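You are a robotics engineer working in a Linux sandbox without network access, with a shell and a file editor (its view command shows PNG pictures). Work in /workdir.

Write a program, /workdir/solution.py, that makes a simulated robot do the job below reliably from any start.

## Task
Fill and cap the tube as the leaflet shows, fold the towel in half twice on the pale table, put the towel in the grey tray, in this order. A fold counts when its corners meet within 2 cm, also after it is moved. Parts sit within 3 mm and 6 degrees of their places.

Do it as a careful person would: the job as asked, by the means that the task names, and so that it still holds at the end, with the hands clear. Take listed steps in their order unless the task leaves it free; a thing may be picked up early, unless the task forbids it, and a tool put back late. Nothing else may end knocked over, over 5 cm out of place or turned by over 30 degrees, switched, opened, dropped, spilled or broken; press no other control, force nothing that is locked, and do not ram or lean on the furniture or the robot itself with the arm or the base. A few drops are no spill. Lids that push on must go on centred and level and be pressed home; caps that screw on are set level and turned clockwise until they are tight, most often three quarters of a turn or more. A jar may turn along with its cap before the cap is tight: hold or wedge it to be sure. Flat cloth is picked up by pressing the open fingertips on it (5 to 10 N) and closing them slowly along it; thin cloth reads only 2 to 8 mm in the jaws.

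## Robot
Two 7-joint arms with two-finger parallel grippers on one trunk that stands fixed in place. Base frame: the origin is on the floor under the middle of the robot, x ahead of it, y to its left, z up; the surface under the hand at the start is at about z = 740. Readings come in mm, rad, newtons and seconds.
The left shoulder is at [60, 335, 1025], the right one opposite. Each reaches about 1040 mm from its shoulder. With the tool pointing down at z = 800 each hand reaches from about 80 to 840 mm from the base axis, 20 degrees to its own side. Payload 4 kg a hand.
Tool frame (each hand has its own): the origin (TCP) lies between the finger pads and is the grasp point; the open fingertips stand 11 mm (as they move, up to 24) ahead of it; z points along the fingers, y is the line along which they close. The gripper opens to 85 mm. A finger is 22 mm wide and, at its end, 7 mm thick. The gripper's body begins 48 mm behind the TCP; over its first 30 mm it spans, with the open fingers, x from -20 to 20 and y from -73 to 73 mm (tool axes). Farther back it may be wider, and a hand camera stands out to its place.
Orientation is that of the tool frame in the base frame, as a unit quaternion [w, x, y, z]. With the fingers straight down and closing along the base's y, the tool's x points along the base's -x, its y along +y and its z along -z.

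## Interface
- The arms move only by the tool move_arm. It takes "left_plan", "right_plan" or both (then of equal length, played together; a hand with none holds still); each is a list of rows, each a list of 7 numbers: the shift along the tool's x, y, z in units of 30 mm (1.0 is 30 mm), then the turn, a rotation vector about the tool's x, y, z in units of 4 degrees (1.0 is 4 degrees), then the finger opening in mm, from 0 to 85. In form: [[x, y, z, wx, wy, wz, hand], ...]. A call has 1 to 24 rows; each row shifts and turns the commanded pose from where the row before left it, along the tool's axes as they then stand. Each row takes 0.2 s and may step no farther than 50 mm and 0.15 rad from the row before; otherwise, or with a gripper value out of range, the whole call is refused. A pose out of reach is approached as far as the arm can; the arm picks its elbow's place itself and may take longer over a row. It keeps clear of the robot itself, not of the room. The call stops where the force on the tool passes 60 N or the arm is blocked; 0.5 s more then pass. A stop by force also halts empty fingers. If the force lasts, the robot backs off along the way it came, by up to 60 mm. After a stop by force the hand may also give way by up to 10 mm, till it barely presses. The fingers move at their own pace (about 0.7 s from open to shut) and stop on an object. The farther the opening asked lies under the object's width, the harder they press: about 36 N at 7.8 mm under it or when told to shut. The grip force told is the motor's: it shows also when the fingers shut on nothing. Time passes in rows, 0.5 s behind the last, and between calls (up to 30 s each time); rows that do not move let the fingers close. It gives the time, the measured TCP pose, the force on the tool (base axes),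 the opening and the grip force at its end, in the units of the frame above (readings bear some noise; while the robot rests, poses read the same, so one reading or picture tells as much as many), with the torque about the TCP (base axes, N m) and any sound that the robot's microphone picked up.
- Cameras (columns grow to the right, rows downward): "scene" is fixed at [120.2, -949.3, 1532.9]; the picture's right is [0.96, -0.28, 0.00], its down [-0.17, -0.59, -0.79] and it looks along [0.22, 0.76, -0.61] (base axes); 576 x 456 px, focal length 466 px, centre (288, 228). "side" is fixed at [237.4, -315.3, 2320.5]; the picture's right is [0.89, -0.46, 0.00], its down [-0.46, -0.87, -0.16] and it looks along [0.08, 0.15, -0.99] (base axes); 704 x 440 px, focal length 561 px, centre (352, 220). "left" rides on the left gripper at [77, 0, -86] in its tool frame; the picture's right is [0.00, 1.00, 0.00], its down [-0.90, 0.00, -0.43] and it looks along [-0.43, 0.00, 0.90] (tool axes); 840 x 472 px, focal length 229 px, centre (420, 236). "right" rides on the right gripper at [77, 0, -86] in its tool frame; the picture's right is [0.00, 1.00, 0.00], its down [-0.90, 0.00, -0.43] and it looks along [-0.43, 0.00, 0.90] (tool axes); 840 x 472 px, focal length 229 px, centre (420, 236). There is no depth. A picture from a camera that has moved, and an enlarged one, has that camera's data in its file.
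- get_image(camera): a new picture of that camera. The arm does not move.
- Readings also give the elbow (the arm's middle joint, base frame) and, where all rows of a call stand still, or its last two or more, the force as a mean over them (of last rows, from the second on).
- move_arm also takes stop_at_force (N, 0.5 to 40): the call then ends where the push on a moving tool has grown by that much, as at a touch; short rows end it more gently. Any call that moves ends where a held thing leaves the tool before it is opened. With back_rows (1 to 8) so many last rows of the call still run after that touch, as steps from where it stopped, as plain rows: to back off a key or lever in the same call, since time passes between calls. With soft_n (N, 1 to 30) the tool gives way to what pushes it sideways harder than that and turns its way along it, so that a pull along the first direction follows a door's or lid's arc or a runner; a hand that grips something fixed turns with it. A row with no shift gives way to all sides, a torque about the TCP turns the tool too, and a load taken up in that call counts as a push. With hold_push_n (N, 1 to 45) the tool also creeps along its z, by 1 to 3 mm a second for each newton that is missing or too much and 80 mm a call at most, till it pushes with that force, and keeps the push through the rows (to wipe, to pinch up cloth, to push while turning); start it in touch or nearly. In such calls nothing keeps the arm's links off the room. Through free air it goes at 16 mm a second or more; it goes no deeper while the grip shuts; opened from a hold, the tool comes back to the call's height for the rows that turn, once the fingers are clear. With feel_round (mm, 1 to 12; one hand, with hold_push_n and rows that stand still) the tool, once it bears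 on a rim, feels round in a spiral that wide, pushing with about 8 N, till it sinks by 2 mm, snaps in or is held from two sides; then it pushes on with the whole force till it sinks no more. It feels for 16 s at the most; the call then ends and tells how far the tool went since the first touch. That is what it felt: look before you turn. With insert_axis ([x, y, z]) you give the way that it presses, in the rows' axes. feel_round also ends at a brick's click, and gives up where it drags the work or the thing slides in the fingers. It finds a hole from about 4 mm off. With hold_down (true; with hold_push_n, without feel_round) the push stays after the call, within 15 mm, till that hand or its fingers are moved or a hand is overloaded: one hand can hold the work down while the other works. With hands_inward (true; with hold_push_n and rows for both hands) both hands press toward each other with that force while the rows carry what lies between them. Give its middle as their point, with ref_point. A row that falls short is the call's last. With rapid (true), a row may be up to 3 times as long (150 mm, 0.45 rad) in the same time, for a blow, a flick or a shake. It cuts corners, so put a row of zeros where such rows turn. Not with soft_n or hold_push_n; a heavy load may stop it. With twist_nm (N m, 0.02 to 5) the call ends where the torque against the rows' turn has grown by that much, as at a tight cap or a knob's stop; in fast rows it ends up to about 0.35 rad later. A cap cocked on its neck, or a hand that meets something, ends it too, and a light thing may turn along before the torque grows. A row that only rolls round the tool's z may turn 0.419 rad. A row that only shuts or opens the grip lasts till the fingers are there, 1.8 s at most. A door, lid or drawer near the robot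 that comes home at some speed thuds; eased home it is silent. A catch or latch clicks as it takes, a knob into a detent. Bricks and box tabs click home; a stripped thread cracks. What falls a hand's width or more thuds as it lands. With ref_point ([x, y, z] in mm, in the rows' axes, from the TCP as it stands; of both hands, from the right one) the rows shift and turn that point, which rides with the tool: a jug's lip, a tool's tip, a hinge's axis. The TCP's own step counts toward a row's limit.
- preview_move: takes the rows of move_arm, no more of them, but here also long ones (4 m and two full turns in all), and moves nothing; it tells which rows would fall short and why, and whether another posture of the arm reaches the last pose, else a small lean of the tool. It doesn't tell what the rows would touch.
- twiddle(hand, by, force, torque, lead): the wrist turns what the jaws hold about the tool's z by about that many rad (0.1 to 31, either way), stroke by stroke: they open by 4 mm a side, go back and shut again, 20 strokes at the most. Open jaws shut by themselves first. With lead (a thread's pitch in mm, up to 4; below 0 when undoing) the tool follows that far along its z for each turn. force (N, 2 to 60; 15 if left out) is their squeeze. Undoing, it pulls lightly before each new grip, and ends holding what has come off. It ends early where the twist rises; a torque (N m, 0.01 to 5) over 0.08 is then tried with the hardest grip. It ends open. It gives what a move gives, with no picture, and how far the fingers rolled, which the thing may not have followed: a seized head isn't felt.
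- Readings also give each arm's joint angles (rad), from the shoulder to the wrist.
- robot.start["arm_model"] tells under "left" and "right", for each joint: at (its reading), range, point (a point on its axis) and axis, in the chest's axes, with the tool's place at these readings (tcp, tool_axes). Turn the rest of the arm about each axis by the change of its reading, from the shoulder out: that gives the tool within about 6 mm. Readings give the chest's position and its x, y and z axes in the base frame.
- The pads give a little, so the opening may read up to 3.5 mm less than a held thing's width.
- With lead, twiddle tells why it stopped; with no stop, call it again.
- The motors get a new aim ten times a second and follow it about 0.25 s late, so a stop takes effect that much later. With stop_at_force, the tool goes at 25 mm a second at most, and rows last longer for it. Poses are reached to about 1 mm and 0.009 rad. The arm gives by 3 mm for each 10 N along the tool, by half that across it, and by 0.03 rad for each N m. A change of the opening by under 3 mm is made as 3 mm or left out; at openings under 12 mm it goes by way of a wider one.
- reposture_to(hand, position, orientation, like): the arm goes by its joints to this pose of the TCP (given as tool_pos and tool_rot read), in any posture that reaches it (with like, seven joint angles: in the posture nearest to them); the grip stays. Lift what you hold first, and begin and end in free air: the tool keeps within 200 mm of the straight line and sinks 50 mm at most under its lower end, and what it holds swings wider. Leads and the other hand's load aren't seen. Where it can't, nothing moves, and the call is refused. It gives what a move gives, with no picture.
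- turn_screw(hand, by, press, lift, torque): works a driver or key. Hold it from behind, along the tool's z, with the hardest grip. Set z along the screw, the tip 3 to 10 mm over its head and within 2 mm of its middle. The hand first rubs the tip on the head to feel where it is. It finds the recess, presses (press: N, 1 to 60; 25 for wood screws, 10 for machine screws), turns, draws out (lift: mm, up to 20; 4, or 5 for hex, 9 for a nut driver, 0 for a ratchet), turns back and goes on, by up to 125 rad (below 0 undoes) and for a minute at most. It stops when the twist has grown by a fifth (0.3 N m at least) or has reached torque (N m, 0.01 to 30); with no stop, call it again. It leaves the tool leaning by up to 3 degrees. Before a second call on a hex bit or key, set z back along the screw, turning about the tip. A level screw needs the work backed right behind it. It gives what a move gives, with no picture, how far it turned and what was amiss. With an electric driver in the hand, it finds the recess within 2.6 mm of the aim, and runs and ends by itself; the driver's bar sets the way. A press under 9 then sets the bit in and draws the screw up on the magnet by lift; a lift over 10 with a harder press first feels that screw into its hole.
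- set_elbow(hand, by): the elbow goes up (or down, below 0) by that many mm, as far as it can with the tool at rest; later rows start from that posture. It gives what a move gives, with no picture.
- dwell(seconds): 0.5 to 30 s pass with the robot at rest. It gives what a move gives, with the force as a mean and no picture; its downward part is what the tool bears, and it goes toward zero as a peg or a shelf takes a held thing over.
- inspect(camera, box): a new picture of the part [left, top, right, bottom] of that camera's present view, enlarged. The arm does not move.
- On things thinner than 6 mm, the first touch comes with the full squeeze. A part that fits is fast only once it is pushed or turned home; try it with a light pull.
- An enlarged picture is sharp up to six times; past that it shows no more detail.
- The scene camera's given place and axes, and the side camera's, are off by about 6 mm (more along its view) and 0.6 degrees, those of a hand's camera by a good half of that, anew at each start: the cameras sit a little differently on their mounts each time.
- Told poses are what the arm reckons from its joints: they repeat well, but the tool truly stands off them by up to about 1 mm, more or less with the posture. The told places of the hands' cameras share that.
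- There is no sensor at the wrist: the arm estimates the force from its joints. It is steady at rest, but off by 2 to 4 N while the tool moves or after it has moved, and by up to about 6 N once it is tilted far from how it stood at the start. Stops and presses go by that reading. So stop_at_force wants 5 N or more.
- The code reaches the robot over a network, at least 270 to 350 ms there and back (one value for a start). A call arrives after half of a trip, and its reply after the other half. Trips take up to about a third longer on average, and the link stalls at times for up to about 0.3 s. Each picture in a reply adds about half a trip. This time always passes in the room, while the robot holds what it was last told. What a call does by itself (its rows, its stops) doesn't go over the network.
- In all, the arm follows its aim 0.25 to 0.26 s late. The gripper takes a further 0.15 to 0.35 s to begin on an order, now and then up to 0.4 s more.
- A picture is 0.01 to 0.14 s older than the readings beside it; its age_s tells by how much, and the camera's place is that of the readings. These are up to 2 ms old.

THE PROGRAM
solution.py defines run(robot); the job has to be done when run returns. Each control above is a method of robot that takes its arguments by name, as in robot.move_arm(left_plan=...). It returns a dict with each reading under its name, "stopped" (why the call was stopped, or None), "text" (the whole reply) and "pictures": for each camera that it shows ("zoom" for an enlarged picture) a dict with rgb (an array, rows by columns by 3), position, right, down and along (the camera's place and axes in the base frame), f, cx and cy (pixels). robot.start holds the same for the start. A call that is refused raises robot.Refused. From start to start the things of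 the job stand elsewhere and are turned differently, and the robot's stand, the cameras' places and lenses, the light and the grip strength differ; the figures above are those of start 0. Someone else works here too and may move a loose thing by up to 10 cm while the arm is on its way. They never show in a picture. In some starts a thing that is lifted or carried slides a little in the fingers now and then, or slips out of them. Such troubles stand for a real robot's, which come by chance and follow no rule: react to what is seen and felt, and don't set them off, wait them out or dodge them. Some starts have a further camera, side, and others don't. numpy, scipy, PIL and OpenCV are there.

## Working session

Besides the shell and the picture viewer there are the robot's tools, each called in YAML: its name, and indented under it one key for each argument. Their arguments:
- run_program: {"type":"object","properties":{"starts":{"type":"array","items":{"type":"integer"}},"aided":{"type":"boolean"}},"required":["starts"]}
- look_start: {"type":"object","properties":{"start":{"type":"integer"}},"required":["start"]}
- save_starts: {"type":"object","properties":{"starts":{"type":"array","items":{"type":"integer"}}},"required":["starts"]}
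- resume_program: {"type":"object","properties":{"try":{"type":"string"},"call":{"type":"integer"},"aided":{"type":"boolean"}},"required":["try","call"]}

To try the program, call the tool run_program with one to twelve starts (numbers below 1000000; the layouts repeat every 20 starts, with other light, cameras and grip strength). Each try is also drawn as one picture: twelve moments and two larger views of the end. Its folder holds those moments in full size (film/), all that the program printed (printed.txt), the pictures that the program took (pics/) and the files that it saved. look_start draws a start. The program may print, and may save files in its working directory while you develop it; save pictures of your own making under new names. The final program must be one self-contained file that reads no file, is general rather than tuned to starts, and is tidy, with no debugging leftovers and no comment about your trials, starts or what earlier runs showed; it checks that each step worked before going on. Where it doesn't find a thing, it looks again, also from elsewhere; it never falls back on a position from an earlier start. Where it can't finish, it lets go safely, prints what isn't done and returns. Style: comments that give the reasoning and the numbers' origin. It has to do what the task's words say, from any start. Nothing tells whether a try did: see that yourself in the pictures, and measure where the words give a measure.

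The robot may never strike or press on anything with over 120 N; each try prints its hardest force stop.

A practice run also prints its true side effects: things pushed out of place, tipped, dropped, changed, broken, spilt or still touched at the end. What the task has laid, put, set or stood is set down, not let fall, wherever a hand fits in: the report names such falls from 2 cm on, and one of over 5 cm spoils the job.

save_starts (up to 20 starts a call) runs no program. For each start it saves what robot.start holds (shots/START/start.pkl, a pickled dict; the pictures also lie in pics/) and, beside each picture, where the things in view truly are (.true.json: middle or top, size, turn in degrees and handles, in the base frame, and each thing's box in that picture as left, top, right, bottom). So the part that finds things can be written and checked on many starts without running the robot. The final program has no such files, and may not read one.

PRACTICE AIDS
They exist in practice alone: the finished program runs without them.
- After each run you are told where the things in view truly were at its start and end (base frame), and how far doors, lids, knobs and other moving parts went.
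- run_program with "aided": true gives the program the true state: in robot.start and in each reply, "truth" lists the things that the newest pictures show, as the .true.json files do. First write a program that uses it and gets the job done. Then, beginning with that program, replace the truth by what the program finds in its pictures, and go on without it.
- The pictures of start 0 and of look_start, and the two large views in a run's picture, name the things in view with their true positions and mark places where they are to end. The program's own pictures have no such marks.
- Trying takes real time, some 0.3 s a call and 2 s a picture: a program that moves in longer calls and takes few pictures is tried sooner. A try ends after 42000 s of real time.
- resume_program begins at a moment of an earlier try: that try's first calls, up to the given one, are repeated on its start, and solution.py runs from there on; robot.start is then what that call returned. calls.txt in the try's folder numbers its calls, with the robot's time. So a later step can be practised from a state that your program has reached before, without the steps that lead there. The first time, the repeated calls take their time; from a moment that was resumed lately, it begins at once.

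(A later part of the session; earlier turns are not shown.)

```bash
cd /workdir && cat src/g_towel.py
```

```text
# ---------------------------------------------------------------- folding the towel

LONG, SHORT = 452.0, 276.0  # the towel's sides
PACKET = 222.0, 137.0  # its sides when it is folded twice
LAYER = 5.0  # how much higher each layer of cloth lies
LEFT, AHEAD = np.array([0.0, 1.0]), np.array([1.0, 0.0])
INSET = 15.0  # from the side edge to the middle of a finger that pinches a corner
BITE = 35.0  # how much cloth a pinch draws up between the pads
ONE_LAYER = 5.1  # the most that a pinch of one layer reads
PARKED = (400, 260, 1070)  # the left hand waits over the board


class Amiss(Exception):
    """The towel does not lie or hang as the next step needs it."""


def tips_at(xy, height, yaw, lean=(0, 0)):
    """The pose that has the shut fingertips, where the cloth leaves them, so high over the table."""
    pose = Pose(at(xy, TABLE + height), yaw, lean)
    return pose.but(by=-finger_reach(4) * pose.axes[:, 2])


def eased(hand, xy, height, yaw):
    """The same, leaning ahead or back where the arm would be cramped or overstretched."""
    poses = [tips_at(xy, height, yaw, (lean, 0)) for lean in range(-24, 25, 6)]
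    return min(poses, key=lambda pose: strain(hand, pose) + length(pose.lean) / 30)


def nearest_yaw(yaw, near):
    return yaw + 180 * round((near - yaw) / 180)


class TowelJob:
    def __init__(self, arms, board, tube):
        self.arms, self.board, self.tube = arms, board, tube
        self.tray = self.leaflet = None
        # The far left corner of the room for folding. The hand is 146 mm wide, and the tube's cap 82.
        self.far, self.left = None, min(board.corners[:, 1].min() - 15, tube.foot[1] - 125, 130)
        self.limit = None  # how far out the towel may lie, for the leaflet's sake
        self.doubled = False  # whether its layers lie edge on edge, so that a tip holds several corners
        self.lead = None  # where a corner was left lying

    # -- looking

    def hover(self, hand, spot, z, yaw):
        """Takes a hand over a spot and looks."""
        here = self.arms.pose(hand)
        self.go({hand: [here.but(z=max(here.p[2], min(z, 960))), Pose(at(spot, z), yaw)]})
        self.arms.raise_elbow(hand)
        return self.arms.look(hand)

    def locate_tray(self, yaw):
        for spot in ([self.tray.centre] if self.tray else []) + [(430, -470), (430, -370), (430, -570)]:
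            view = self.hover("right", spot, 1070, yaw)
            tray = find_tray(view)
            if tray and length(tray.centre - spot) > 60:
                view = self.hover("right", tray.centre, 1070, yaw)
                tray = find_tray(view)
            if tray:
                self.tray = tray
                return view
        raise Failed("the tray was not found")

    def survey(self):
        """Finds the tray, and by it how the right camera sits, then the room for folding."""
        self.park_left(90)
        sightings = [(self.locate_tray(yaw), np.c_[self.tray.corners, [TRAY_RIM] * 4]) for yaw in (-20, -200, -110)]
        self.arms.mount["right"] = camera_mount(sightings)
        self.tray = find_tray(sightings[-1][0]) or self.tray
        note('mount', self.arms.mount["right"], self.tray.centre, self.tray.half, heading(self.tray.axes[0]))
        for spot in ((470, -160), (540, -130), (400, -200)):
            view = self.hover("right", spot, 1080, -90)
            self.leaflet = rising_line(view, view.blue, 530, 800, 0.04)
            if self.leaflet:
                break
        else:
            raise Failed("the leaflet behind the towel was not found")
        foot, normal = self.leaflet
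        self.limit = min(585, *((foot @ normal - y * normal[1]) / normal[0] - 50 for y in (self.left, self.left - 280)))
        self.far = min(555, self.limit)  # the left hand has to reach the folded towel's right edge
        note('lane', self.far, self.left, foot, normal)

    def overlook(self, z, next_yaw):
        """The towel's outline from above, with the left hand out of the way."""
        self.park_left(next_yaw)
        for spot in ((self.far - 110, self.left - 170), self.tray.centre, (380, self.left - 30)):
            outline = Outline(self.hover("right", spot, 1060, -90), z)
            if outline.area > 4000:  # a sixth of the folded towel
                middle = outline.points.mean(axis=0)
                if middle[1] < spot[1] - 150:  # there the fingers hide it
                    outline = Outline(self.hover("right", (spot[0], middle[1]), 1060, -90), z)
                return outline
        raise Failed("the towel was not found")

    def clearance(self, pose):
        """Between the hand, its fingers open, and the leaflet, tube, tray's rim and board."""
        points = pose.to_base(HAND_SHAPE)
        z = points[:, 2]
        foot, normal = self.leaflet
        return min(0.85 * ((foot - points[:, :2]) @ normal + 0.6 * (z - TABLE)).min(),  # it leans back by 31 degrees
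                   np.maximum(np.linalg.norm(points[:, :2] - self.tube.foot[:2], axis=1) - Cap.RADIUS, z - 960).min() - 10,
                   np.maximum(abs(self.tray.distance(points) + 4) - 8, z - TRAY_RIM).min(),
                   np.maximum(self.board.distance(points), z - BOARD - 4).min() + 10)

    # -- moving

    def go(self, ways, step=45.0):
        if not self.arms.move(ways, step):
            note('@SHORT', self.arms.now["stopped"])
            raise Amiss(self.arms.now["stopped"] or "a pose was out of reach")

    def both(self, way, step=45.0):
        """Takes the hands through a list of pairs of poses."""
        self.go(dict(zip(HANDS, map(list, zip(*way)))), step)

    def span(self):
        return length(np.subtract(*(self.arms.pose(hand).to_base([0, 0, finger_reach(4)]) for hand in HANDS)))

    def rest(self):
        """Lets what hangs from the hands stop swinging."""
        self.arms.now = self.arms.robot.dwell(seconds=1.5)

    def park_left(self, yaw):
        """The arms part first, then the left hand rises over the tube."""
        left, right = (self.arms.pose(hand) for hand in HANDS)
        if length(left.p - PARKED) > 20:
            out = left.but(p=(left.p[0], max(left.p[1], self.left - 30)), z=max(left.p[2], 880), lean=(0, 0))
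            self.go({"left": [out, out.but(z=max(left.p[2], 1040)), Pose(PARKED, yaw)],
                     "right": right.but(p=(right.p[0], min(right.p[1], self.left - 220)), z=max(right.p[2], 880))})
            self.arms.raise_elbow("left")

    def reach_over(self, grips, opening):
        """One hand after the other comes to stand over its grip."""
        for hand in sorted(grips, reverse=True):
            self.arms.opening[hand] = opening
            here, over = self.arms.pose(hand), grips[hand].but(z=860)
            way = [here.but(z=max(here.p[2], 860))]
            if here.p[1] > self.left + 30:  # it passes over the tube, then under the other arm
                way.append(over.but(p=(over.p[0], max(over.p[1], self.left - 20)), z=max(here.p[2] - 30, 860)))
            self.go({hand: [*way, over]})

    def pinch(self, grips, opening, layers=1, push=6, least=1.2):
        """Presses the open fingertips on the cloth, closes them slowly along it and lifts a
        little. True if each hand then holds more than `least` mm of cloth."""
        touch = finger_reach(opening) - finger_reach(4) + 3 * layers + 1
        self.arms.opening.update({hand: opening for hand in grips})
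        self.go({hand: grip.but(by=(0, 0, touch + 25)) for hand, grip in grips.items()}, 30)
        self.arms.move({hand: grip.but(by=(0, 0, touch)) for hand, grip in grips.items()}, 13, stop_at_force=15)
        steps = [*np.arange(opening, 11, -12), 0]
        for _ in range(3):  # the call may end before the fingers are shut
            self.arms.fingers(list(grips), steps, hold_push_n=push)
            widest = max(grips, key=self.arms.width)
            if self.arms.width(widest) < 13 or self.arms.now[widest + "_gripper_force"] > 15:
                break
            steps = [step for step in steps if step < self.arms.width(widest) - 3]
        for hand in grips:  # cloth gives way under a first squeeze, which may then stay at 10 N
            for _ in range(3):
                if self.arms.now[hand + "_gripper_force"] > 22 or self.arms.width(hand) < 1.2:
                    break
                self.arms.fingers([hand], [self.arms.width(hand) + 4, 0])
        note('@pinched', *grips)
        self.arms.move({hand: self.arms.pose(hand).but(by=(0, 0, 35)) for hand in grips}, 20)
        if layers > 1: note('@lifted', *grips)
        return all(self.arms.width(hand) > least for hand in grips)

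    def let_go(self, hands, opening=40):
        self.arms.fingers(hands, [opening])
        self.go({hand: self.arms.pose(hand).but(by=(0, 0, 80)) for hand in hands}, 25)

    def put_back(self, hands):
        """Lowers what these hands still hold to the table, lets go and rises."""
        holding = [hand for hand in hands if self.arms.opening[hand] == 0 and self.arms.width(hand) > 1.2]
        if holding:
            self.arms.move({hand: self.arms.pose(hand).but(z=TABLE + 50) for hand in holding}, 25, stop_at_force=15)
        self.arms.fingers(hands, [60])
        self.arms.move({hand: self.arms.pose(hand).but(z=max(self.arms.pose(hand).p[2], 880)) for hand in hands})

    # -- taking hold

    def tip_grip(self, tip, near_yaw):
        """The right hand's fingers come down on either side of a tip and gather it between them.
        On a doubled towel they both stand on the top layer instead, and close along a hem: across
        the weave the cloth would shear and not rise."""
        if self.doubled:
            spots = [(tip.p + 45 * along + 25 * side * left_of(along), heading(along) + 90, 0) for along, side in zip(tip.edges, (1, -1))]
        else:
            spots = [(tip.p + depth * tip.inward, heading(tip.inward) + askew, (abs(askew) + depth) / 10)
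                     for depth in (25, 35, 45) for askew in (0, -15, 15, -30, 30)]
        grips = [(tips_at(spot, 0, yaw), cost + abs(yaw - near_yaw) / 90)
                 for spot, way, cost in spots for yaw in way + 180 * np.arange(-3, 3) if -290 <= yaw <= -5]
        able = [(pose, cost + strain("right", pose) + max(0, 25 - self.clearance(pose)) / 5) for pose, cost in grips
                if self.clearance(pose) > 6 and strain("right", pose) < 3]
        return min(able, key=lambda pair: pair[1], default=[None])[0]

    def take_tip(self, tips):
        """The right hand takes the first of these tips that it can get at and hold. Returns the
        wrist's yaw against the way in which the cloth leaves the tip."""
        for tip in [tip for tip in tips if self.tip_grip(tip, -70)][:3]:
            grip = self.tip_grip(tip, -70)
            # The wider the fingers start, the more layers they draw up.
            for opening, push in ((48, 6), (58, 8), (70, 10)) if self.doubled else ((70, 6), (70, 10), (70, 10)):
                self.reach_over({"right": grip}, opening)
                expected, tip = tip, Outline(self.arms.look("right"), CLOTH + 4, tip.p).tip_near(tip.p, 40)
                grip = tip and self.tip_grip(tip, grip.yaw)
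                note('tip', tip, opening)
                if not grip:
                    break
                if length(tip.p - expected.p) < 20 and self.pinch({"right": grip}, opening, push=push):
                    return grip.yaw - heading(tip.inward)
        raise Amiss("no tip could be taken")

    @staticmethod
    def hem_grip(hand, tip, edge, near_yaw):
        """Next to a corner, one finger stands 10 mm outside the given edge, the other on the
        cloth. Far from its shoulder the hand leans along the edge."""
        along = tip.edges[edge]
        point = tip.p + INSET * along + (BITE - 22.5) * left_of(along) * (-1 if edge else 1)
        grips = [tips_at(point, 0, nearest_yaw(heading(along), near_yaw), lean * along) for lean in (0, 6, 12, 18)]
        return min(grips, key=lambda grip: strain(hand, grip) + length(grip.lean) / 12)

    def take_corners(self, corners):
        """corners gives each hand a tip, the edge to pinch it by and about the wrist's yaw. True
        if the hands then hold corners: a fold may look like one, but reads thicker in the jaws."""
        for _ in range(3):
            self.reach_over({hand: self.hem_grip(hand, *corner) for hand, corner in corners.items()}, 45)
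            for hand, (tip, edge, yaw) in corners.items():
                seen = Outline(self.arms.look(hand), CLOTH, tip.p).tip_near(tip.p, 30)
                note('@corner', hand, seen)
                if seen is None or abs(seen.angle - 90) > 30:
                    return False
                corners[hand] = seen, edge, yaw
            grips = {hand: self.hem_grip(hand, *corner) for hand, corner in corners.items()}
            if min(map(self.clearance, grips.values())) < 3:
                return False
            held = self.pinch(grips, 45)
            thick = max(map(self.arms.width, grips)) > ONE_LAYER
            if held and not thick:
                return True
            self.put_back(list(grips))
            if thick:
                break
        return False

    # -- spreading

    def lay_tail(self, yaw):
        """Hangs the towel from the right hand and lays its lower half out as a tail to the left.
        Returns the outline."""
        x, y = self.far - 150, self.left - 50
        self.park_left(150)
        here = self.arms.pose("right")
        self.go({"right": [here.but(z=max(here.p[2], 950)), Pose([x, y - 60, 1290], yaw, (20, 15)), Pose([x, y, 1310], yaw, (20, 20))]}, 35)
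        self.rest()
        self.go({"right": [Pose([x, y - 90, 1260], yaw, (15, 12)), Pose([x, y - 380, 1020], yaw)]}, 35)
        return Outline(self.hover("left", (x, y - 70), 1030, 150))

    def take_side_corner(self, outline):
        """A corner beside the tail with one edge leading to the right hand is the end of the long
        hem. The left hand takes it. Returns which way along x the cloth lay from it, 0 if it
        proved to be a fold, and None if there was no such corner."""
        right = self.arms.pose("right")
        ends = [(length(right.p[:2] - tip.p), angle_between(tip.edges[edge], right.p[:2] - tip.p), tip, edge)
                for tip in outline.tips for edge in (0, 1) if tip.clean and tip.p[1] > right.p[1] + 70]
        note('@tail', right.yaw, *[f for e in ends if e[1] < 60 for f in (e[2], 'd%d a%d e%d' % (e[0], e[1], e[3]))])
        for distance, askew, tip, edge in sorted(ends, key=lambda end: abs(end[0] - 220) + 2 * abs(end[2].angle - 90) + end[1] / 9):
            grip = self.hem_grip("left", tip, edge, 90)
            if 130 < distance < 280 and askew < 45 and strain("left", grip) < 2 and self.clearance(grip) > 6:
                self.go({"right": right.but(by=(0, -60, -45))}, 25)  # makes room without a pull on the hem
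                return (-1 if edge else 1) if self.take_corners({"left": (tip, edge, 90)}) else 0
        return None

< truncated lines 274-278 >
..., self.left - 40
        # First the rest of the towel is lifted off the hem, and its wing turned toward the left.
        yaw = np.clip(right.yaw - 90 * side, -290, -10)
        self.both([(left.but(by=(-15, 25, 70)), eased("right", (x + 50 * side, left.p[1] - 210), 360, (right.yaw + yaw) / 2)),
                   (eased("left", (x, y), 340, 90), eased("right", (x, y - 330), 340, yaw))], 35)
        note('@lifted', *HANDS)
        self.arms.move({"right": eased("right", (x, y - 450), 340, yaw)}, 10, stop_at_force=6)
        span = self.span()
        note('@taut', span, self.arms.now['right_force'])
        return span - 15 if span < 435 else None

    def lay_sheet(self, side, span):
        """Lays the towel out by its long hem so that it trails on the side where it lay when the
        left hand took it; the other way that corner would roll over. The short hem hangs straight
        under the left hand. True if it has landed flat, and then the hands have let go."""
        free, yaw = SHORT - BITE + 5, self.arms.pose("right").yaw
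        landing = np.array([self.limit - SHORT / 2 - 5 + side * SHORT / 2, self.left - 40])

        def poses(along, height):  # the right hand is over the tray
            spot = landing - side * along * AHEAD
            return eased("left", spot, height, 90), eased("right", spot - span * LEFT, max(height, 65), yaw)

        for _ in range(2 if span else 0):
            self.both([poses(80, 340), poses(-25, free + 25)], 30)
            self.rest()
            note('@hanging')
            self.both([poses(0, free), poses(60, free - 18), poses(free - 75, 110)], 25)
            corner = Outline(self.arms.look("left"), CLOTH, landing).tip_near(landing + INSET * LEFT, 60)
            note('@sheet', side, landing, corner)
            if corner and corner.clean:
                self.both([poses(free - 15, 45), poses(free + 10, 24)], 20)
                self.let_go(HANDS, 50)
                return True
        span = 330
        self.both([poses(free - 100, 130)], 30)
        self.put_back(["left"])
        return False

    @staticmethod
    def short_hem(outline):
        """What take_corners needs for the short hem at the towel's left end, or None. A pleat in it
        does no harm, as the hands will draw it out."""
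        ends = [tip for tip in outline.tips if abs(tip.angle - 90) < 30 and tip.inward[1] < 0]
        for far in ends:
            for near in ends:
                along = unit(near.p - far.p)
                if SHORT - 70 < far.p[0] - near.p[0] < SHORT + 15 and min(along @ far.edges[0], -along @ near.edges[1]) > 0.75:
                    return {"left": (near, 1, 180), "right": (far, 0, -180)}
        return None

    def lay_out(self, twist):
        """From a tip in the right hand to a sheet on the table. Failing that, the towel is put
        down so that its lowest point, which has to be a corner, can be taken next."""
        x = self.far - 150
        # The hems land on top of the tail if the cloth leaves the fingers about the way they
        # travel. A turn to either side brings out one neighbouring corner or the other.
        yaws = [yaw for yaw in (np.array([-70, -28, -110, 20, -152, 110]) + twist) % 360 - 360 if -295 < yaw < -15]
        for yaw in [*yaws, yaws[0]]:
            outline = self.lay_tail(yaw)
            end = outline.points[np.argmax(outline.points[:, 1])]
            self.doubled = end[1] - self.arms.pose("right").p[1] < 160  # from a single corner it would be 250
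            note('tailend', end, end[1] - self.arms.pose("right").p[1])
            if self.doubled:
                self.lead = np.array([x, self.left - 400])
                self.park_left(150)
                self.go({"right": [tips_at(self.lead, 440, yaw), tips_at((x, self.left - 110), 200, yaw), tips_at((x + 50, self.left - 100), 45, yaw)]}, 30)
                return
            side = self.take_side_corner(outline)
            if side and self.lay_sheet(side, self.stretch_hem(side)):
                self.lead = np.array([x, self.left + 60])
                return
            tip = outline.tip_near(end, 30)
            if yaw in yaws[2:] and side is None and tip and tip.clean:
                break
        self.lead = end
        self.park_left(150)
        self.go({"right": [tips_at((x + 30, self.left - 330), 180, yaw), tips_at((x + 90, self.left - 330), 45, yaw)]}, 30)

    def spread(self):
        """From any heap to both hands on the corners of a short hem."""
        for _ in range(ATTEMPTS):
            try:
                outline = self.overlook(CLOTH + 4, 170)
                note('@heap', self.doubled, self.lead, *outline.tips)
                hem = not self.doubled and self.short_hem(outline)
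                if hem and self.take_corners(hem):
                    return
                if hem:
                    outline = self.overlook(CLOTH + 4, 170)
                if self.lead is None:  # a corner juts out farthest from a heap
                    tips = sorted(outline.tips, key=lambda tip: -length(tip.p - outline.points.mean(axis=0)))
                else:
                    tips = sorted(outline.tips, key=lambda tip: length(tip.p - self.lead) - 60 * tip.clean)
                self.lead = None
                self.lay_out(self.take_tip(tips))
            except Amiss as trouble:
                note('@amiss', trouble)
            self.put_back(HANDS)
        raise Failed("the towel could not be spread")

    # -- folding

    def lower_hem(self, middle, across):
        """The middle and direction of a hem that lies about there, or None unless it lies flat."""
        tips = []
        for hand, side in zip(HANDS, (1, -1)):
            spot = middle + side * SHORT / 2 * across
            tips.append(Outline(self.arms.look(hand), CLOTH, spot).tip_near(spot, 70))
        note('@landed', *tips)
        if not all(tip and tip.clean for tip in tips) or abs(length(tips[0].p - tips[1].p) - SHORT) > 12:
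            return None
        return (tips[0].p + tips[1].p) / 2, unit(tips[0].p - tips[1].p)

    def first_fold(self):
        """Lifts the held hem till the towel hangs free, lays half of it out from the lower hem
        on, away from the robot, and brings the held hem back onto that."""
        half, free, span = LONG / 2, LONG - BITE + 5, max(self.span(), 240)  # free is what hangs from the fingertips
        aim = np.array([self.far - half - 5, self.left - 150]), LEFT

        def poses(hem, back, height, lean=0, shift=0):
            middle, across = hem
            return [tips_at(middle - back * left_of(across) + (side * span / 2 + shift) * across, height,
                            heading(across) % 360 + turned, lean * AHEAD) for side, turned in ((1, 0), (-1, -360))]

        # The hands swing round to stand side by side while the towel comes off the table.
        left, right = (self.arms.pose(hand).p[:2] for hand in HANDS)
        start, way = (left + right) / 2, heading(left - right) % 360
        self.both([poses((start + share * (aim[0] + 80 * AHEAD - start), toward(way + share * (90 - way))), 0, 120 + 260 * share)
                   for share in np.linspace(0, 1, 6)], 30)
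        for _ in range(3):
            self.both([poses(aim, 80, 380), poses(aim, -30, free + 16, -6)], 25)
            self.rest()
            note('@hanging')
            # A hem that comes straight down tucks itself under. So it glides in, and is dragged a little.
            self.both([poses(aim, 0, free, -6), poses(aim, 60, free - 18, -6), poses(aim, half + 30, half - 28)], 22)
            hem = self.lower_hem(*aim)
            if hem:
                break
        else:
            raise Amiss("the lower hem did not land flat")
        # Cloth hangs straight down, so it is laid on a slope of 45 degrees. How high that way
        # runs decides where the fold forms; after that a pull only slides the whole towel.
        # In the second fold the inner layers will stand out by about 17 mm in all, and a shift
        # of 9 mm now shares that between the two sides.
        self.both([poses(hem, half - 8, half - 31, shift=2), poses(hem, 93, 73, shift=7)], 15)
        hem = self.lower_hem(*hem) or hem
        self.both([poses(hem, 58, 35, shift=9), poses(hem, 36, 17, shift=9)], 15)
        note('@down')
        # The pinched hem is bent back on itself and may stay so. Half open, the fingers brush it flat.
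        self.doubled = True
        self.arms.fingers(HANDS, [30])
        note('@opened')
        self.both([poses(hem, 10, 17, -6, 9), poses(hem, -18, 17, -8, 9)], 10)
        self.let_go(HANDS, 45)
        note('@FOLD1')
        if DEV: [self.arms.look(hand) for hand in HANDS]

    def folded(self, outline, size, creases):
        """The corners of an outline that is a smooth rectangle of this size; otherwise the fold has failed."""
        rough = outline.corners
        self.lead = rough[1]  # there the hems end, should it have to be undone
        corners = [outline.corner_at(rough[i], unit(rough[i - 1] - rough[i]), unit(rough[i - 3] - rough[i])) for i in range(4)]
        if any(corner is None for corner in corners):
            raise Amiss("the folded towel has no straight edges")
        sides = np.linalg.norm(corners - np.roll(corners, -1, 0), axis=1)
        fill = outline.area / np.prod(2 * Box(outline.points).half)
        note('corners', *corners, 'sides', sides, 'box', 2 * Box(outline.points).half, 'fill', 100 * fill, 'creases', outline.creases(10), outline.creases(16))
        if abs(sides - [*size, *size]).max() > 17 or fill < 0.89 or outline.creases(16) > creases:
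            raise Amiss("the towel does not lie folded edge on edge")
        return np.array(corners)

    def edge_seen(self, edge, inward):
        """The near and far end of an edge, each from the hand that is over it."""
        ahead = unit(edge[1] - edge[0])
        seen = [Outline(self.arms.look(hand), CLOTH + 3, spot).corner_at(spot, side * ahead, inward * left_of(ahead))
                for hand, spot, side in zip(HANDS, edge, (1, -1))]
        note('@edge', *seen)
        if any(corner is None for corner in seen):
            raise Amiss("the towel's edge is not where it was")
        return np.array(seen)

    def second_fold(self):
        """Takes both ends of the right edge over to the left one."""
        corners = self.folded(self.overlook(CLOTH + 2, 30), (225, 281), 450)
        held, lying = corners[[2, 3]], corners[[1, 0]]  # near, far
        opening, bite, inset = 58, 48, INSET + 3
        free, half = SHORT - bite + 3, SHORT / 2 - 13  # the bend takes up 26 mm

        def poses(edge, back, height, lean=0):
            ahead, span = unit(edge[1] - edge[0]), length(held[1] - held[0]) - 2 * inset - 3
            return [tips_at(edge[0] + along * ahead - back * left_of(ahead), height, heading(ahead) + turned, lean * left_of(ahead))
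                    for along, turned in ((inset, 0), (inset + span, -180))]

        # The lean puts one finger on the table and the other on two layers.
        self.reach_over(dict(zip(HANDS, poses(held, opening / 2 - bite, 0, 6))), opening)
        held = self.edge_seen(held, 1)
        if not self.pinch(dict(zip(HANDS, poses(held, opening / 2 - bite, 0, 6))), opening, 2, 8, least=3.6):
            raise Amiss("both layers of the edge could not be taken")
        self.both([poses(held, -48, 45), poses(held, half - free + 5, free - half + 3)], 15)
        # The edge springs 39 mm ahead when it is let go. The way ends with a slight pull, which
        # draws the outer layer tight round the inner one.
        for way in (((half + 5, free - half), (98, 70)), ((66, 42), (36, 32))):
            lying = self.edge_seen(lying, -1)
            self.both([poses(lying, *point) for point in way], 15)
        note('@down')
        self.let_go(HANDS, 70)
        note('@FOLD2')

    def put_in_tray(self):
        """Takes all four layers by the end with the corners, which keeps those together, and lays
        the packet along the tray toward the robot."""
        opening, bite, aside = 84, 66, 15
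        for _ in range(3):
            corners = self.folded(self.overlook(CLOTH + 3 * LAYER, 180), PACKET, 700)
            end, other = corners[[1, 2]].mean(axis=0), corners[[0, 3]].mean(axis=0)
            inward, size = unit(other - end), length(other - end)
            # The lean keeps the outer finger on the table, where it gets under the lowest layer.
            grip = tips_at(end + (bite - opening / 2) * inward + aside * left_of(inward), 0, heading(inward) - 90, 13 * inward)
            self.reach_over({"right": grip}, opening)
            seen = Outline(self.arms.look("right"), CLOTH + 2 * LAYER, end).corner_at(corners[1], inward, -left_of(inward))
            note('@seen', seen)
            if seen is not None and length(seen - corners[1]) < 15:
                break
        if not self.pinch({"right": grip}, opening, 4, 10, least=9):
            raise Amiss("all layers of the folded towel could not be taken")
        free = size - bite + 10

        def pose(along, height, lean=0):  # along the tray from where the lower end is to lie
            ahead = self.tray.axes[0]
            return tips_at(self.tray.centre + (size / 2 - 5 - along) * ahead + aside * left_of(ahead), height + 4, heading(ahead) - 90, lean * ahead)

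        self.go({"right": [tips_at(end + 110 * inward, 100, grip.yaw), tips_at(end + 150 * inward, free + 60, grip.yaw),
                           pose(size / 2, free + 90)]}, 22)
        note('@hanging')
        self.tray = find_tray(self.arms.look("right")) or self.tray
        note('tray', self.tray.centre, self.tray.half, heading(self.tray.axes[0]))
        self.go({"right": [pose(20, free + 60), pose(-35, free + 32)]}, 25)
        self.rest()
        note('@over')
        self.go({"right": [pose(-30, free), pose(25, free - 20), pose(free - 30, 55), pose(free, 16, 6)]}, 15)
        note('@down')
        self.arms.fingers(["right"], [25, 35, 45, 55])  # slowly, or the top layer would flip back
        self.let_go(["right"], 75)
        note('@TRAY')
        view = self.hover("right", self.tray.centre, 1000, -90)
        self.tray = find_tray(view) or self.tray
        if DEV: closeups(self, Outline(view, CLOTH + 4 + 3 * LAYER).corners[1])
        corners = self.folded(Outline(view, CLOTH + 4 + 3 * LAYER), PACKET, 700)
        note('inside', self.tray.distance(corners))
        if self.tray.distance(corners).max() > -8:
            raise Amiss("the towel does not lie inside the tray")

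    def run(self):
        self.survey()
        for _ in range(ROUNDS):
            self.spread()
            self.lead = None
            try:
                self.first_fold()
                self.second_fold()
                self.put_in_tray()
                return
            except Amiss as trouble:
                note('@AMISS', trouble)
                self.put_back(HANDS)
        raise Failed("the towel could not be folded and laid in the tray")
```

```bash
cd /workdir && sed -n 270,282p src/g_towel.py; cat src/d_arms.py src/f_cloth.py src/zdev.py dev/x38.py dev/x36.py dev/res.py
```

```text
                self.go({"right": right.but(by=(0, -60, -45))}, 25)  # makes room without a pull on the hem
                return (-1 if edge else 1) if self.take_corners({"left": (tip, edge, 90)}) else 0
        return None

    def stretch_hem(self, side):
        """Lifts the long hem between the hands and draws it out. Returns their distance, or None
        if that is not the hem's."""
        left, right = (self.arms.pose(hand) for hand in HANDS)
        x, y = self.far - 150, self.left - 40
        # First the rest of the towel is lifted off the hem, and its wing turned toward the left.
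        yaw = np.clip(right.yaw - 90 * side, -290, -10)
        self.both([(left.but(by=(-15, 25, 70)), eased("right", (x + 50 * side, left.p[1] - 210), 360, (right.yaw + yaw) / 2)),
                   (eased("left", (x, y), 340, 90), eased("right", (x, y - 330), 340, yaw))], 35)

# ---------------------------------------------------------------- arms

SHOULDER = {"left": np.array([60.0, 335, 1025]), "right": np.array([60.0, -335, 1025])}
WRIST, UPPER_ARM, FOREARM = 309.0, 421.0, 314.0  # from the arm model


# The hand in its own axes, as boxes: half-open fingers, linkage, body and wrist, the camera and
# the block opposite to it.
HAND_BOXES = np.array([[(-11, -36, -20), (11, 36, 20)], [(-20, -73, -85), (20, 73, -20)], [(-42, -42, -200), (42, 42, -85)],
                       [(-45, -45, -340), (45, 45, -200)], [(60, -22, -125), (112, 22, -82)], [(-56, -18, -115), (-28, 18, -82)]])
HAND_SHAPE = np.vstack([np.stack(np.meshgrid(*np.linspace(*box, 5).T), -1).reshape(-1, 3) for box in HAND_BOXES])


def gap_between(a, b):
    """Between the hands at two poses."""
    def from_boxes(points):
        outside = np.maximum(HAND_BOXES[:, :1] - points, points - HAND_BOXES[:, 1:])
        return np.linalg.norm(np.maximum(outside, 0), axis=-1).min()

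    return min(from_boxes(a.to_tool(b.to_base(HAND_SHAPE))), from_boxes(b.to_tool(a.to_base(HAND_SHAPE))))


def strain(hand, pose):
    """0 for a pose that the arm takes with ease. It grows as the elbow nears its fold stop (at
    241 mm from shoulder to wrist) or its full stretch, as the wrist nears its stop (at 120
    degrees), and as the upper arm nears the vertical, where the shoulder's joints wind up."""
    wrist = pose.p - WRIST * pose.axes[:, 2] - SHOULDER[hand]
    span = length(wrist)
    lift = np.arccos(np.clip((UPPER_ARM ** 2 + span ** 2 - FOREARM ** 2) / (2 * UPPER_ARM * span), -1, 1))
    upper_arm = np.arcsin(wrist[2] / span) + lift
    elbow = UPPER_ARM * at(np.cos(upper_arm) * unit(wrist[:2]), np.sin(upper_arm))
    bend = angle_between(wrist - elbow, pose.axes[:, 2])
    return (max(0, 275 - span) + max(0, span - 690) + max(0, np.degrees(upper_arm) - 85) + 3 * max(0, bend - 108)) / 10


class Arms:
    """The robot, moved by poses instead of rows."""

    def __init__(self, robot):
        self.robot, self.now = robot, robot.start
        self.yaw = {hand: 0.0 for hand in HANDS}
        self.opening = {hand: 85.0 for hand in HANDS}
        self.mount = {hand: np.zeros(6) for hand in HANDS}

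    def pose(self, hand):
        w, x, y, z = self.now[hand + "_tool_rot"]
        pose = Pose.of(self.now[hand + "_tool_pos"], Rotation.from_quat([x, y, z, w]).as_matrix(), self.yaw[hand])
        self.yaw[hand] = pose.yaw
        return pose

    def width(self, hand):
        return self.now[hand + "_grip_width"]

    def look(self, camera):
        return View(self.robot.get_image(camera=camera)["pictures"][camera], self.mount.get(camera, np.zeros(6)))

    def enlarge(self, hand, view, points, margin):
        """A closer look at the part of a hand's present view that holds these points."""
        around = np.array(points)[:, None] + margin * np.vstack([view.axes.T[:2], -view.axes.T[:2]])
        pixels = view.pixels(around.reshape(-1, 3))
        size = np.array(view.rgb.shape[1::-1])
        box = [*np.clip(pixels.min(axis=0), 0, size - 40), *np.clip(pixels.max(axis=0), 40, size)]
        return View(self.robot.inspect(camera=hand, box=[int(v) for v in box])["pictures"]["zoom"], self.mount[hand])

    def play(self, rows, **options):
        """Runs rows for one or both hands; True if none was stopped."""
        count = len(next(iter(rows.values())))
        for first in range(0, count, 24):
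            plans = {hand + "_plan": plan[first:first + 24] for hand, plan in rows.items()}
            self.now = self.robot.move_arm(**plans, **options)
            for hand in rows:
                self.pose(hand)
            if self.now["stopped"] or "out of reach" in self.now["text"]:
                return False
        return True

    def move(self, ways, step=45.0, **options):
        """Takes each hand in ways through its pose or list of poses, in step with the other,
        at `step` mm a row at most. True if they got there. Nothing moves if they would meet."""
        ways = {hand: way if isinstance(way, list) else [way] for hand, way in ways.items()}
        last = {hand: self.pose(hand) for hand in HANDS}
        least_gap = min(12, gap_between(*last.values()) - 2)
        rows = {hand: [] for hand in ways}
        for leg in range(max(map(len, ways.values()))):
            legs = {hand: (last[hand], way[min(leg, len(way) - 1)]) for hand, way in ways.items()}
            # A row may turn by 8.6 degrees.
            count = int(max(max(length(b.p - a.p) / step, np.hypot(b.yaw - a.yaw, length(b.lean - a.lean)) / 7.5)
                            for a, b in legs.values())) + 1
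            for i in range(1, count + 1):
                for hand, (start, end) in legs.items():
                    a, b = last[hand], start.mix(end, i / count)
                    twist = Rotation.from_matrix(a.axes.T @ b.axes).as_rotvec(degrees=True)
                    rows[hand].append([float(v) for v in (*a.to_tool(b.p) / 30, *twist / 4, self.opening[hand])])
                    last[hand] = b
                if gap_between(*last.values()) < least_gap:
                    note('GAP', last['left'].p, last['left'].yaw, last['right'].p, last['right'].yaw)
                    return False
        done = self.play(rows, **options)
        if done:
            self.yaw.update({hand: last[hand].yaw for hand in ways})
        return done

    def go(self, hand, way, step=45.0):
        """A move through free air, which has to succeed."""
        if not self.move({hand: way}, step):
            if "left the tool" in (self.now["stopped"] or ""):
                raise Dropped()
            raise Failed(f"the {hand} hand was stopped on its way")

    def raise_elbow(self, hand):
        """Moves leave the elbow swung out a little more each time, in the end as far as the
        wall. Right above the line from shoulder to wrist it is out of everything's way."""
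        pose, joints = self.pose(hand), np.array(self.now[hand + "_joint angles"])
        if abs(joints[0]) > 1.8:  # the shoulder has flipped over, which leaves its first joint no room
            joints[:3] -= np.pi * np.sign(joints[0]), 2 * joints[1], np.pi * np.sign(joints[2])
            with suppress(self.robot.Refused):
                self.now = self.robot.reposture_to(hand=hand, position=list(self.now[hand + "_tool_pos"]),
                                                   orientation=list(self.now[hand + "_tool_rot"]), like=joints.tolist())
            note('UNFLIP', hand, self.now[hand + "_joint angles"])
        sideways = unit(np.cross(pose.p - WRIST * pose.axes[:, 2] - SHOULDER[hand], UP))
        if abs((self.now[hand + "_elbow"] - SHOULDER[hand]) @ sideways) > 70:
            self.now = self.robot.set_elbow(hand=hand, by=200)

    def settle(self, hand, pose):
        """Goes to a pose, then takes out the millimetre or two that a long move leaves."""
        for _ in range(3):
            self.go(hand, pose, 30)
            if length(self.pose(hand).p - pose.p) < 0.6:
                break

    def fingers(self, hands, openings, **options):
        for hand in hands:
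            self.opening[hand] = openings[-1]
        return self.play({hand: [[0.0] * 6 + [float(o)] for o in openings] for hand in hands}, **options)


# ---------------------------------------------------------------- the towel in pictures

WORK_LOW, WORK_HIGH = np.array([100, -760]), np.array([800, 330])  # where the towel is looked for
CLOTH = TABLE + 3  # the middle of one layer


def left_of(v):
    return np.array([-v[1], v[0]])


class Outline:
    """The towel's outline on the level z, anticlockwise, a point to each millimetre. Where the
    towel shows in pieces, it is the largest one, or the largest near a given spot."""

    def __init__(self, view, z=CLOTH, spot=None):
        # Seen at a glancing angle the cloth greys. Against wood (-0.4) it still shows then.
        plan = self.plan = view.plan(view.teal, z, WORK_LOW, WORK_HIGH, 0)
        by_wood = (ndimage.maximum_filter(plan, 21) > 0.4) & (ndimage.minimum_filter(plan, 21) < -0.2)
        teal = plan > np.where(by_wood, 0.15, 0.3)
        teal = cv2.morphologyEx(np.uint8(teal), cv2.MORPH_CLOSE, np.ones((5, 5)))
        contours = cv2.findContours(teal, cv2.RETR_EXTERNAL, cv2.CHAIN_APPROX_NONE)[0]
        if spot is not None:
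            contours = [c for c in contours if cv2.pointPolygonTest(c, (spot - WORK_LOW)[::-1], True) > -50]
        points = max(contours, key=cv2.contourArea, default=np.zeros((3, 1, 2)))[:, 0, ::-1] + WORK_LOW
        self.area = cv2.contourArea(np.float32(points), True)
        if self.area < 0:
            points, self.area = points[::-1], -self.area
        points = ndimage.gaussian_filter1d(np.float64(points), 1.5, axis=0, mode="wrap")
        points = np.vstack([points, points[:1]])
        run = np.r_[0, np.cumsum(np.linalg.norm(np.diff(points, axis=0), axis=1))]
        self.points = np.column_stack([np.interp(np.arange(run[-1] + 0.01), run, c) for c in points.T])

    def angles(self, reach):
        """The inner angle at each point, between the points `reach` mm before and behind it."""
        a, b = (np.roll(self.points, shift, 0) - self.points for shift in (-reach, reach))
        return np.degrees(np.arctan2(a[:, 0] * b[:, 1] - a[:, 1] * b[:, 0], (a * b).sum(1))) % 360

    @cached_property
    def tips(self):
        if len(self.points) < 100:  # a speck, or nothing at all
            return []
        sharp = (self.angles(15) + self.angles(40)) / 2
        found = np.flatnonzero((sharp == ndimage.minimum_filter1d(sharp, 41, mode="wrap")) & (sharp < 135))
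        return [Tip(np.roll(self.points, -i, 0)) for i in found]

    @cached_property
    def corners(self):
        """Of a towel that lies square: far left, near left, near right and far right."""
        axes = Box(self.points).axes
        axes = axes if abs(axes[0, 0]) > abs(axes[0, 1]) else np.array([axes[1] * np.sign(axes[1, 0]), axes[0] * np.sign(axes[0, 1])])
        return np.array([self.points[np.argmax(self.points @ (np.array(way) @ axes))] for way in ((1, 1), (-1, 1), (-1, -1), (1, -1))])

    def creases(self, depth):
        """How many mm2 of grey lines, which are hems or steep folds, lie deeper inside than this."""
        inside = cv2.fillPoly(np.zeros(self.plan.shape, np.uint8), [np.int32(self.points - WORK_LOW)[:, ::-1]], 1)
        lines = ndimage.black_tophat(ndimage.gaussian_filter(self.plan, 1), 15) > 0.12
        return int(np.sum(lines & (ndimage.distance_transform_edt(inside) > depth)))

    def corner_at(self, spot, *ways):
        """Where the two edges meet that leave from about this spot in these ways, or None. The
        outline's own point would not do for layers that lie a little askew."""
        for _ in range(2):
            for way in ways:
                along, aside = ((self.points - spot) @ np.transpose([way, left_of(way)])).T
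                edge = aside[(18 < along) & (along < 65) & (abs(aside) < 40)]
                if len(edge) < 25:
                    return None
                spot = spot + np.median(edge) * left_of(way)
        return spot

    def tip_near(self, spot, within=np.inf):
        near = [tip for tip in self.tips if length(tip.p - spot[:2]) < within]
        return min(near, key=lambda tip: length(tip.p - spot[:2]), default=None)


class Tip:
    """A point of the outline that juts out. edges are the ways in which the outline leaves it,
    the second one anticlockwise of the first, and runs tell how far it follows each of them."""

    def __init__(self, points):
        self.sides = points[:len(points) // 2], points[:len(points) // 2:-1]
        self.p, self.edges, self.runs, feet = points[0], [], [], []
        self.end = points[0]  # where the outline itself turns
        for side in self.sides:
            near = side[8:60] if len(side) > 20 else side
            edge = np.linalg.svd(near - near.mean(axis=0))[2][0]
            self.edges.append(edge * np.sign(edge @ (near[-1] - self.p)))
            feet.append(near.mean(axis=0))
            astray = abs((side - feet[-1]) @ left_of(edge)) > 3 + 0.06 * np.arange(len(side))
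            self.runs.append(int(np.argmax(np.r_[astray[8:], True])) + 8)
        self.angle = (heading(self.edges[1]) - heading(self.edges[0])) % 360
        self.inward = toward(heading(self.edges[0]) + self.angle / 2)
        # A corner that lies single and flat is square, and blur only rounds it a little.
        self.clean = 72 < self.angle < 112 and min(self.runs) > 55
        if self.clean:
            crossing = feet[0] + self.edges[0] * np.linalg.solve(np.transpose(self.edges), feet[1] - feet[0])[0]
            self.clean = length(crossing - self.p) < 9
            self.p = crossing if self.clean else self.p


TRAY_HALF, TRAY_RIM = np.array([160.0, 105.0]), TABLE + 30


def find_tray(view):
    """The dark grey rectangle of the tray's rim, or None. The robot's stand is grey too and
    may adjoin it in the picture, so a rectangle of the right size is placed first."""
    red, green, blue = np.moveaxis(view.plan(view.logs, TRAY_RIM, WORK_LOW, WORK_HIGH), -1, 0)
    teal = view.plan(view.teal, TRAY_RIM, WORK_LOW, WORK_HIGH) > 0.3
    wood = np.nanpercentile((blue - red)[160:600, 80:800], 25)  # over the table alone
    grey = np.float32((blue - red > wood + 0.25) & (blue - red < wood + 1.0) & (green > 3.2) & ~teal)
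    cells = np.mgrid[-180:181:4, -180:181:4].transpose(1, 2, 0)
    best = 0, None, None
    for angle in range(-45, 46, 3):
        out = (abs(cells @ np.transpose([toward(angle), toward(angle + 90)])) - TRAY_HALF).max(axis=-1)
        inside, around = (-30 < out) & (out < 0), (0 < out) & (out < 16)
        score = cv2.filter2D(grey[::4, ::4], -1, np.float32(inside / inside.sum() - around / around.sum()),
                             borderType=cv2.BORDER_CONSTANT)
        best = max(best, (score.max(), 4 * np.array(np.unravel_index(score.argmax(), score.shape)), angle), key=lambda b: b[0])
    if best[0] < 0.6:
        return None
    cells = np.argwhere(ndimage.binary_opening(grey, iterations=2))
    out = (abs((cells - best[1]) @ np.transpose([toward(best[2]), toward(best[2] + 90)])) - TRAY_HALF).max(axis=-1)
    return Box(cells[out < 9] + WORK_LOW)


def rising_line(view, channel, near, far, faint):
    """The straight line across the towel's place, between two values of x, beyond which a channel
    is higher than before it. Returns a point on it and its normal, or None if there is none."""
    low, high = np.array([near - 120, -260]), np.array([far + 120, 40])
    towel = ndimage.binary_dilation(view.plan(view.teal, TABLE, low, high) > 0.2, iterations=6)
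    plan = np.where(towel, np.nan, view.plan(channel, TABLE, low, high))
    x, y = np.mgrid[near - 30:far + 30, low[1]:high[1]:3]
    best = 0.55, None
    for slope in np.arange(-0.5, 0.51, 0.02):
        rows = plan[np.int32(x + slope * (y + 110)) - low[0], y - low[1]]
        before, beyond = (np.mean([np.roll(rows, side * d, 0) for d in (2, 4, 6, 9)], axis=0) for side in (1, -1))
        step = (beyond - before)[30:-30] / faint
        # The cap lets a whole faint line beat a bold stretch; the rest finds the line's middle.
        score = np.nansum(np.clip(step, -1, 1) + np.clip(step, 0, 4) / 20, axis=1) / np.maximum(np.isfinite(step).sum(axis=1), 50)
        if score.max() > best[0]:
            best = score.max(), (np.array([near + score.argmax(), -110.0]), unit([1, -slope]))
    return best[1]

# ================= dev wrapper
import pickle, traceback, time
class Rec:
    def __init__(s, robot):
        s.r=robot; s.start=robot.start; s.log=[]; s.n=0; s.last=robot.start; s.truth=robot.start.get('truth',[]); s.Refused=robot.Refused; s.f=open('log.txt','w'); s.t0=time.time()
    def __getattr__(s,name):
        def call(**kw):
            if s.last["time_s"]>LIMIT[0]: raise SystemError("time limit")
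            r=getattr(s.r,name)(**kw); s.n+=1
            if 'time_s' in r: s.last=r
            s.truth=r.get('truth',s.truth)
            s.log.append((name,kw,{k:v for k,v in r.items() if k!='pictures'}))
            for cam,p in (r.get('pictures') or {}).items():
                nm='%03d_%s'%(s.n,cam if cam!='zoom' else kw['camera']+'z'); cv2.imwrite(nm+'.png',p['rgb'][...,::-1])
                pickle.dump(dict({k:v for k,v in p.items() if k!='rgb'},truth=s.truth,state={k:v for k,v in s.last.items() if k not in('pictures','truth','text')}),open(nm+'.pkl','wb'))
            extra=[l for l in r.get('text','').split('\n') if l and not l.startswith(('left_','right_','chest','time_s','left joints','right joints'))] if name in('move_arm','reposture_to','set_elbow') else []
            if extra: print('   #%d'%s.n,' / '.join(e[:170] for e in extra),file=s.f,flush=True)
            return r
        return call
def fmt(a):
    if isinstance(a,Tip): return '<%d,%d a%d r%d/%d%s>'%(*a.p.round(),a.angle,*a.runs,' C' if a.clean else '')
    if isinstance(a,Part):
        nm,h={'Shuttle':('practice shuttle',42.5),'HeldShuttle':('practice shuttle',42.5),'Tube':('clear tube',89.5),'Cap':('pull cap',13.5)}[type(a).__name__]
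        c=a.foot+h*a.axis; T=[t for t in REC.truth if t['name']==nm]; o='%s t%.1f'%(c.round(1),a.tilt)+(' seen%s'%a.shares.round(1) if hasattr(a,'shares') else '')
        if T:
            t=min(T,key=lambda t:length(c-t['centre'])); o+=' ERR %s t%d'%((c-t['centre']).round(1),t['tilt'])
        return o
    if isinstance(a,(np.ndarray,float)): return str(np.round(a,1))
    if isinstance(a,str) and 'time_s' in a: return ''
    return str(a)
def note(*a):
    try: _note(*a)
    except Exception as e: print('noteerr',repr(e),a,file=REC.f,flush=True)
def _note(*a):
    L=REC.last; o='#%d t%.0f '%(REC.n,L['time_s'])+' '.join(map(fmt,a))
    if a[0] in('inserted','end','touch','felt','hooked','drawn','levelled','push','eased','open','LOST','tube down','tube gripped'):
        T=[t for t in REC.truth if t['name']=='clear tube']
        o+=' tcp%s F%s w%s'%(L['left_tool_pos'],L['left_force'],L['left_grip_width'])
        if T:
            c=np.array(T[0]['centre']); o+=' tube%s t%d'%(c.astype(int),T[0]['tilt'])
            o+=''.join(' %s%s t%d'%(t['name'][:2],(np.array(t['centre'])-[c[0],c[1],0]).astype(int),t['tilt']) for t in REC.truth if t['name'] in(('practice shuttle','pull cap') if a[0] in('inserted','end','LOST') else ('pull cap',)) and (a[0]=='LOST' or length((t['centre']-c)[:2])<30))
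    if str(a[0])[0]=='@':
        T=[t for t in REC.truth if t['name']=='towel']
        if T: o+=' | '+' '.join('%d,%d,%d'%(c[0],c[1],c[2]-743) for c in T[0]['own_corners'])
        if T and a[0] in('@FOLD2','@TRAY','@MOVED'):
            c=np.array(T[0]['own_corners']); o+=' MAX %.0f'%max(length((p-q)[:2]) for p in c for q in c)
        if a[0] in('@pinched','@lifted','@down','@opened','@hanging','@SHORT'):
            o+=' | '+' '.join('%s %d,%d,%d w%.1f/%d'%(h[0],*(np.round(L[h+'_tool_pos'])-[0,0,767]),L[h+'_grip_width'],L[h+'_gripper_force']) for h in HANDS if h in [x for x in a if isinstance(x,str)] or a[0] in('@down','@hanging','@SHORT'))
    print(o,file=REC.f,flush=True)
def GATE(tip): return True
DEV=True; LIMIT=[420]
def run(robot):
    global REC
    REC=Rec(robot)
    try: job(REC)
    except Exception as e:
        print('EXC',repr(e)); traceback.print_exc(file=REC.f)
    finally: pickle.dump(REC.log,open('log.pkl','wb')); REC.f.flush()
def resumed(robot):
    t=robot.start['time_s']; st=STATES[min(STATES,key=lambda k:abs(k-t))]; REC.n=st['n']
    print('STATE',st,file=REC.f); print('resumed at',t,list(STATES),file=REC.f)
    arms=Arms(robot); arms.yaw=dict(st['yaw']); arms.opening=dict(st['opening']); arms.mount={h:np.array(v) for h,v in st['mount'].items()}
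    def box(c,half,a): return Box(np.array(c)+np.array(half)*[[1,1],[1,-1],[-1,-1],[-1,1]]@np.array([toward(a),toward(a+90)]))
    class T: foot=np.array(st['tube'])
    j=TowelJob(arms,box(*st['board']),T); j.tray=box(*st['tray']); j.far,j.left=st['far'],st['left']; j.limit=j.far; LIMIT[0]+=t; j.leaflet=np.array(st['leaflet'][0]),unit(st['leaflet'][1])
    note('lane',j.far,j.left)
    return j,st['stage']
def true_corners():
    return np.array([t for t in REC.truth if t['name']=='towel'][0]['own_corners'],float)
def closeups(j,c):
    for d,z,yaw in (([35,-45],860,-45),([0,0],830,-45)):
        v=j.hover("right",c+d,z,yaw); j.arms.enlarge("right",v,[at(c,755)],45)
def job(robot):
    global ROUNDS,ATTEMPTS
    LIMIT[0]=760
    ROUNDS=3; ATTEMPTS=10
    arms=Arms(robot)
    arms.go("right", Pose([400, -400, 1080], -10))
    tj=TubeJob(arms); tj.survey(); tj.stand_tube()
    j=TowelJob(arms,tj.board,tj.tube)
    k=int(abs(true_corners()).sum())%4; n=[0]
    note('K',k)
    if k==0:
        f=j.folded
        def g(*a):
            r=f(*a); n[0]+=1
            if n[0]==1: raise Amiss('forced')
            return r
        j.folded=g
    else:
        f=j.put_in_tray
        def g():
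            f(); n[0]+=1
            if n[0]==1: raise Amiss('forced')
        j.put_in_tray=g
    j.run()
def job(robot):
    global ROUNDS,ATTEMPTS,YAWS
    LIMIT[0]=720
    ROUNDS=1; ATTEMPTS=2; YAWS=(-250,-205,-70,-160,-290,-115)
    arms=Arms(robot)
    arms.go("right", Pose([400, -400, 1080], -10))
    tj=TubeJob(arms)
    try: tj.run()
    except Failed as e:
        note('TUBEFAIL',e); tj.withdraw()
    TowelJob(arms,tj.board,tj.tube).run()
STATES={256.6: {'mount': {'left': [-3.0, 2.545, -3.5500000000000003, -0.1, -0.0, 0.2], 'right': [-1.9, 1.7, 0.4, -0.0, -0.0, 0.1]}, 'tray': ([426.1, -509.8], [158.1, 103.1], -2.0), 'far': 555.0, 'left': 1.9, 'leaflet': ([735.0, -110.0], [1.0, -0.1]), 'board': ([450.0, 217.0], [155, 95], -7.0), 'tube': [545.0, 127.0, 837.0], 'yaw': {'left': 9.984162332183278, 'right': -90.0}, 'opening': {'left': 50.0, 'right': 50.0}, 'n': 99, 'stage': 'laid'}, 172.5: {'mount': {'left': [-4.3, 4.6129999999999995, -0.79, 0.2, 0.1, 0.2], 'right': [-2.1, -0.7, -2.6, -0.1, -0.1, -0.0]}, 'tray': ([386.0, -486.0], [158.0, 103.0], -0.0), 'far': 509.4, 'left': 58.1, 'leaflet': ([593.0, -110.0], [1.0, 0.2]), 'board': ([368.0, 235.0], [155, 95], -1.0), 'tube': [450.0, 183.0, 837.0], 'yaw': {'left': 10.554812165814404, 'right': -89.91901657954148}, 'opening': {'left': 50.0, 'right': 50.0}, 'n': 77, 'stage': 'laid'}}
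```

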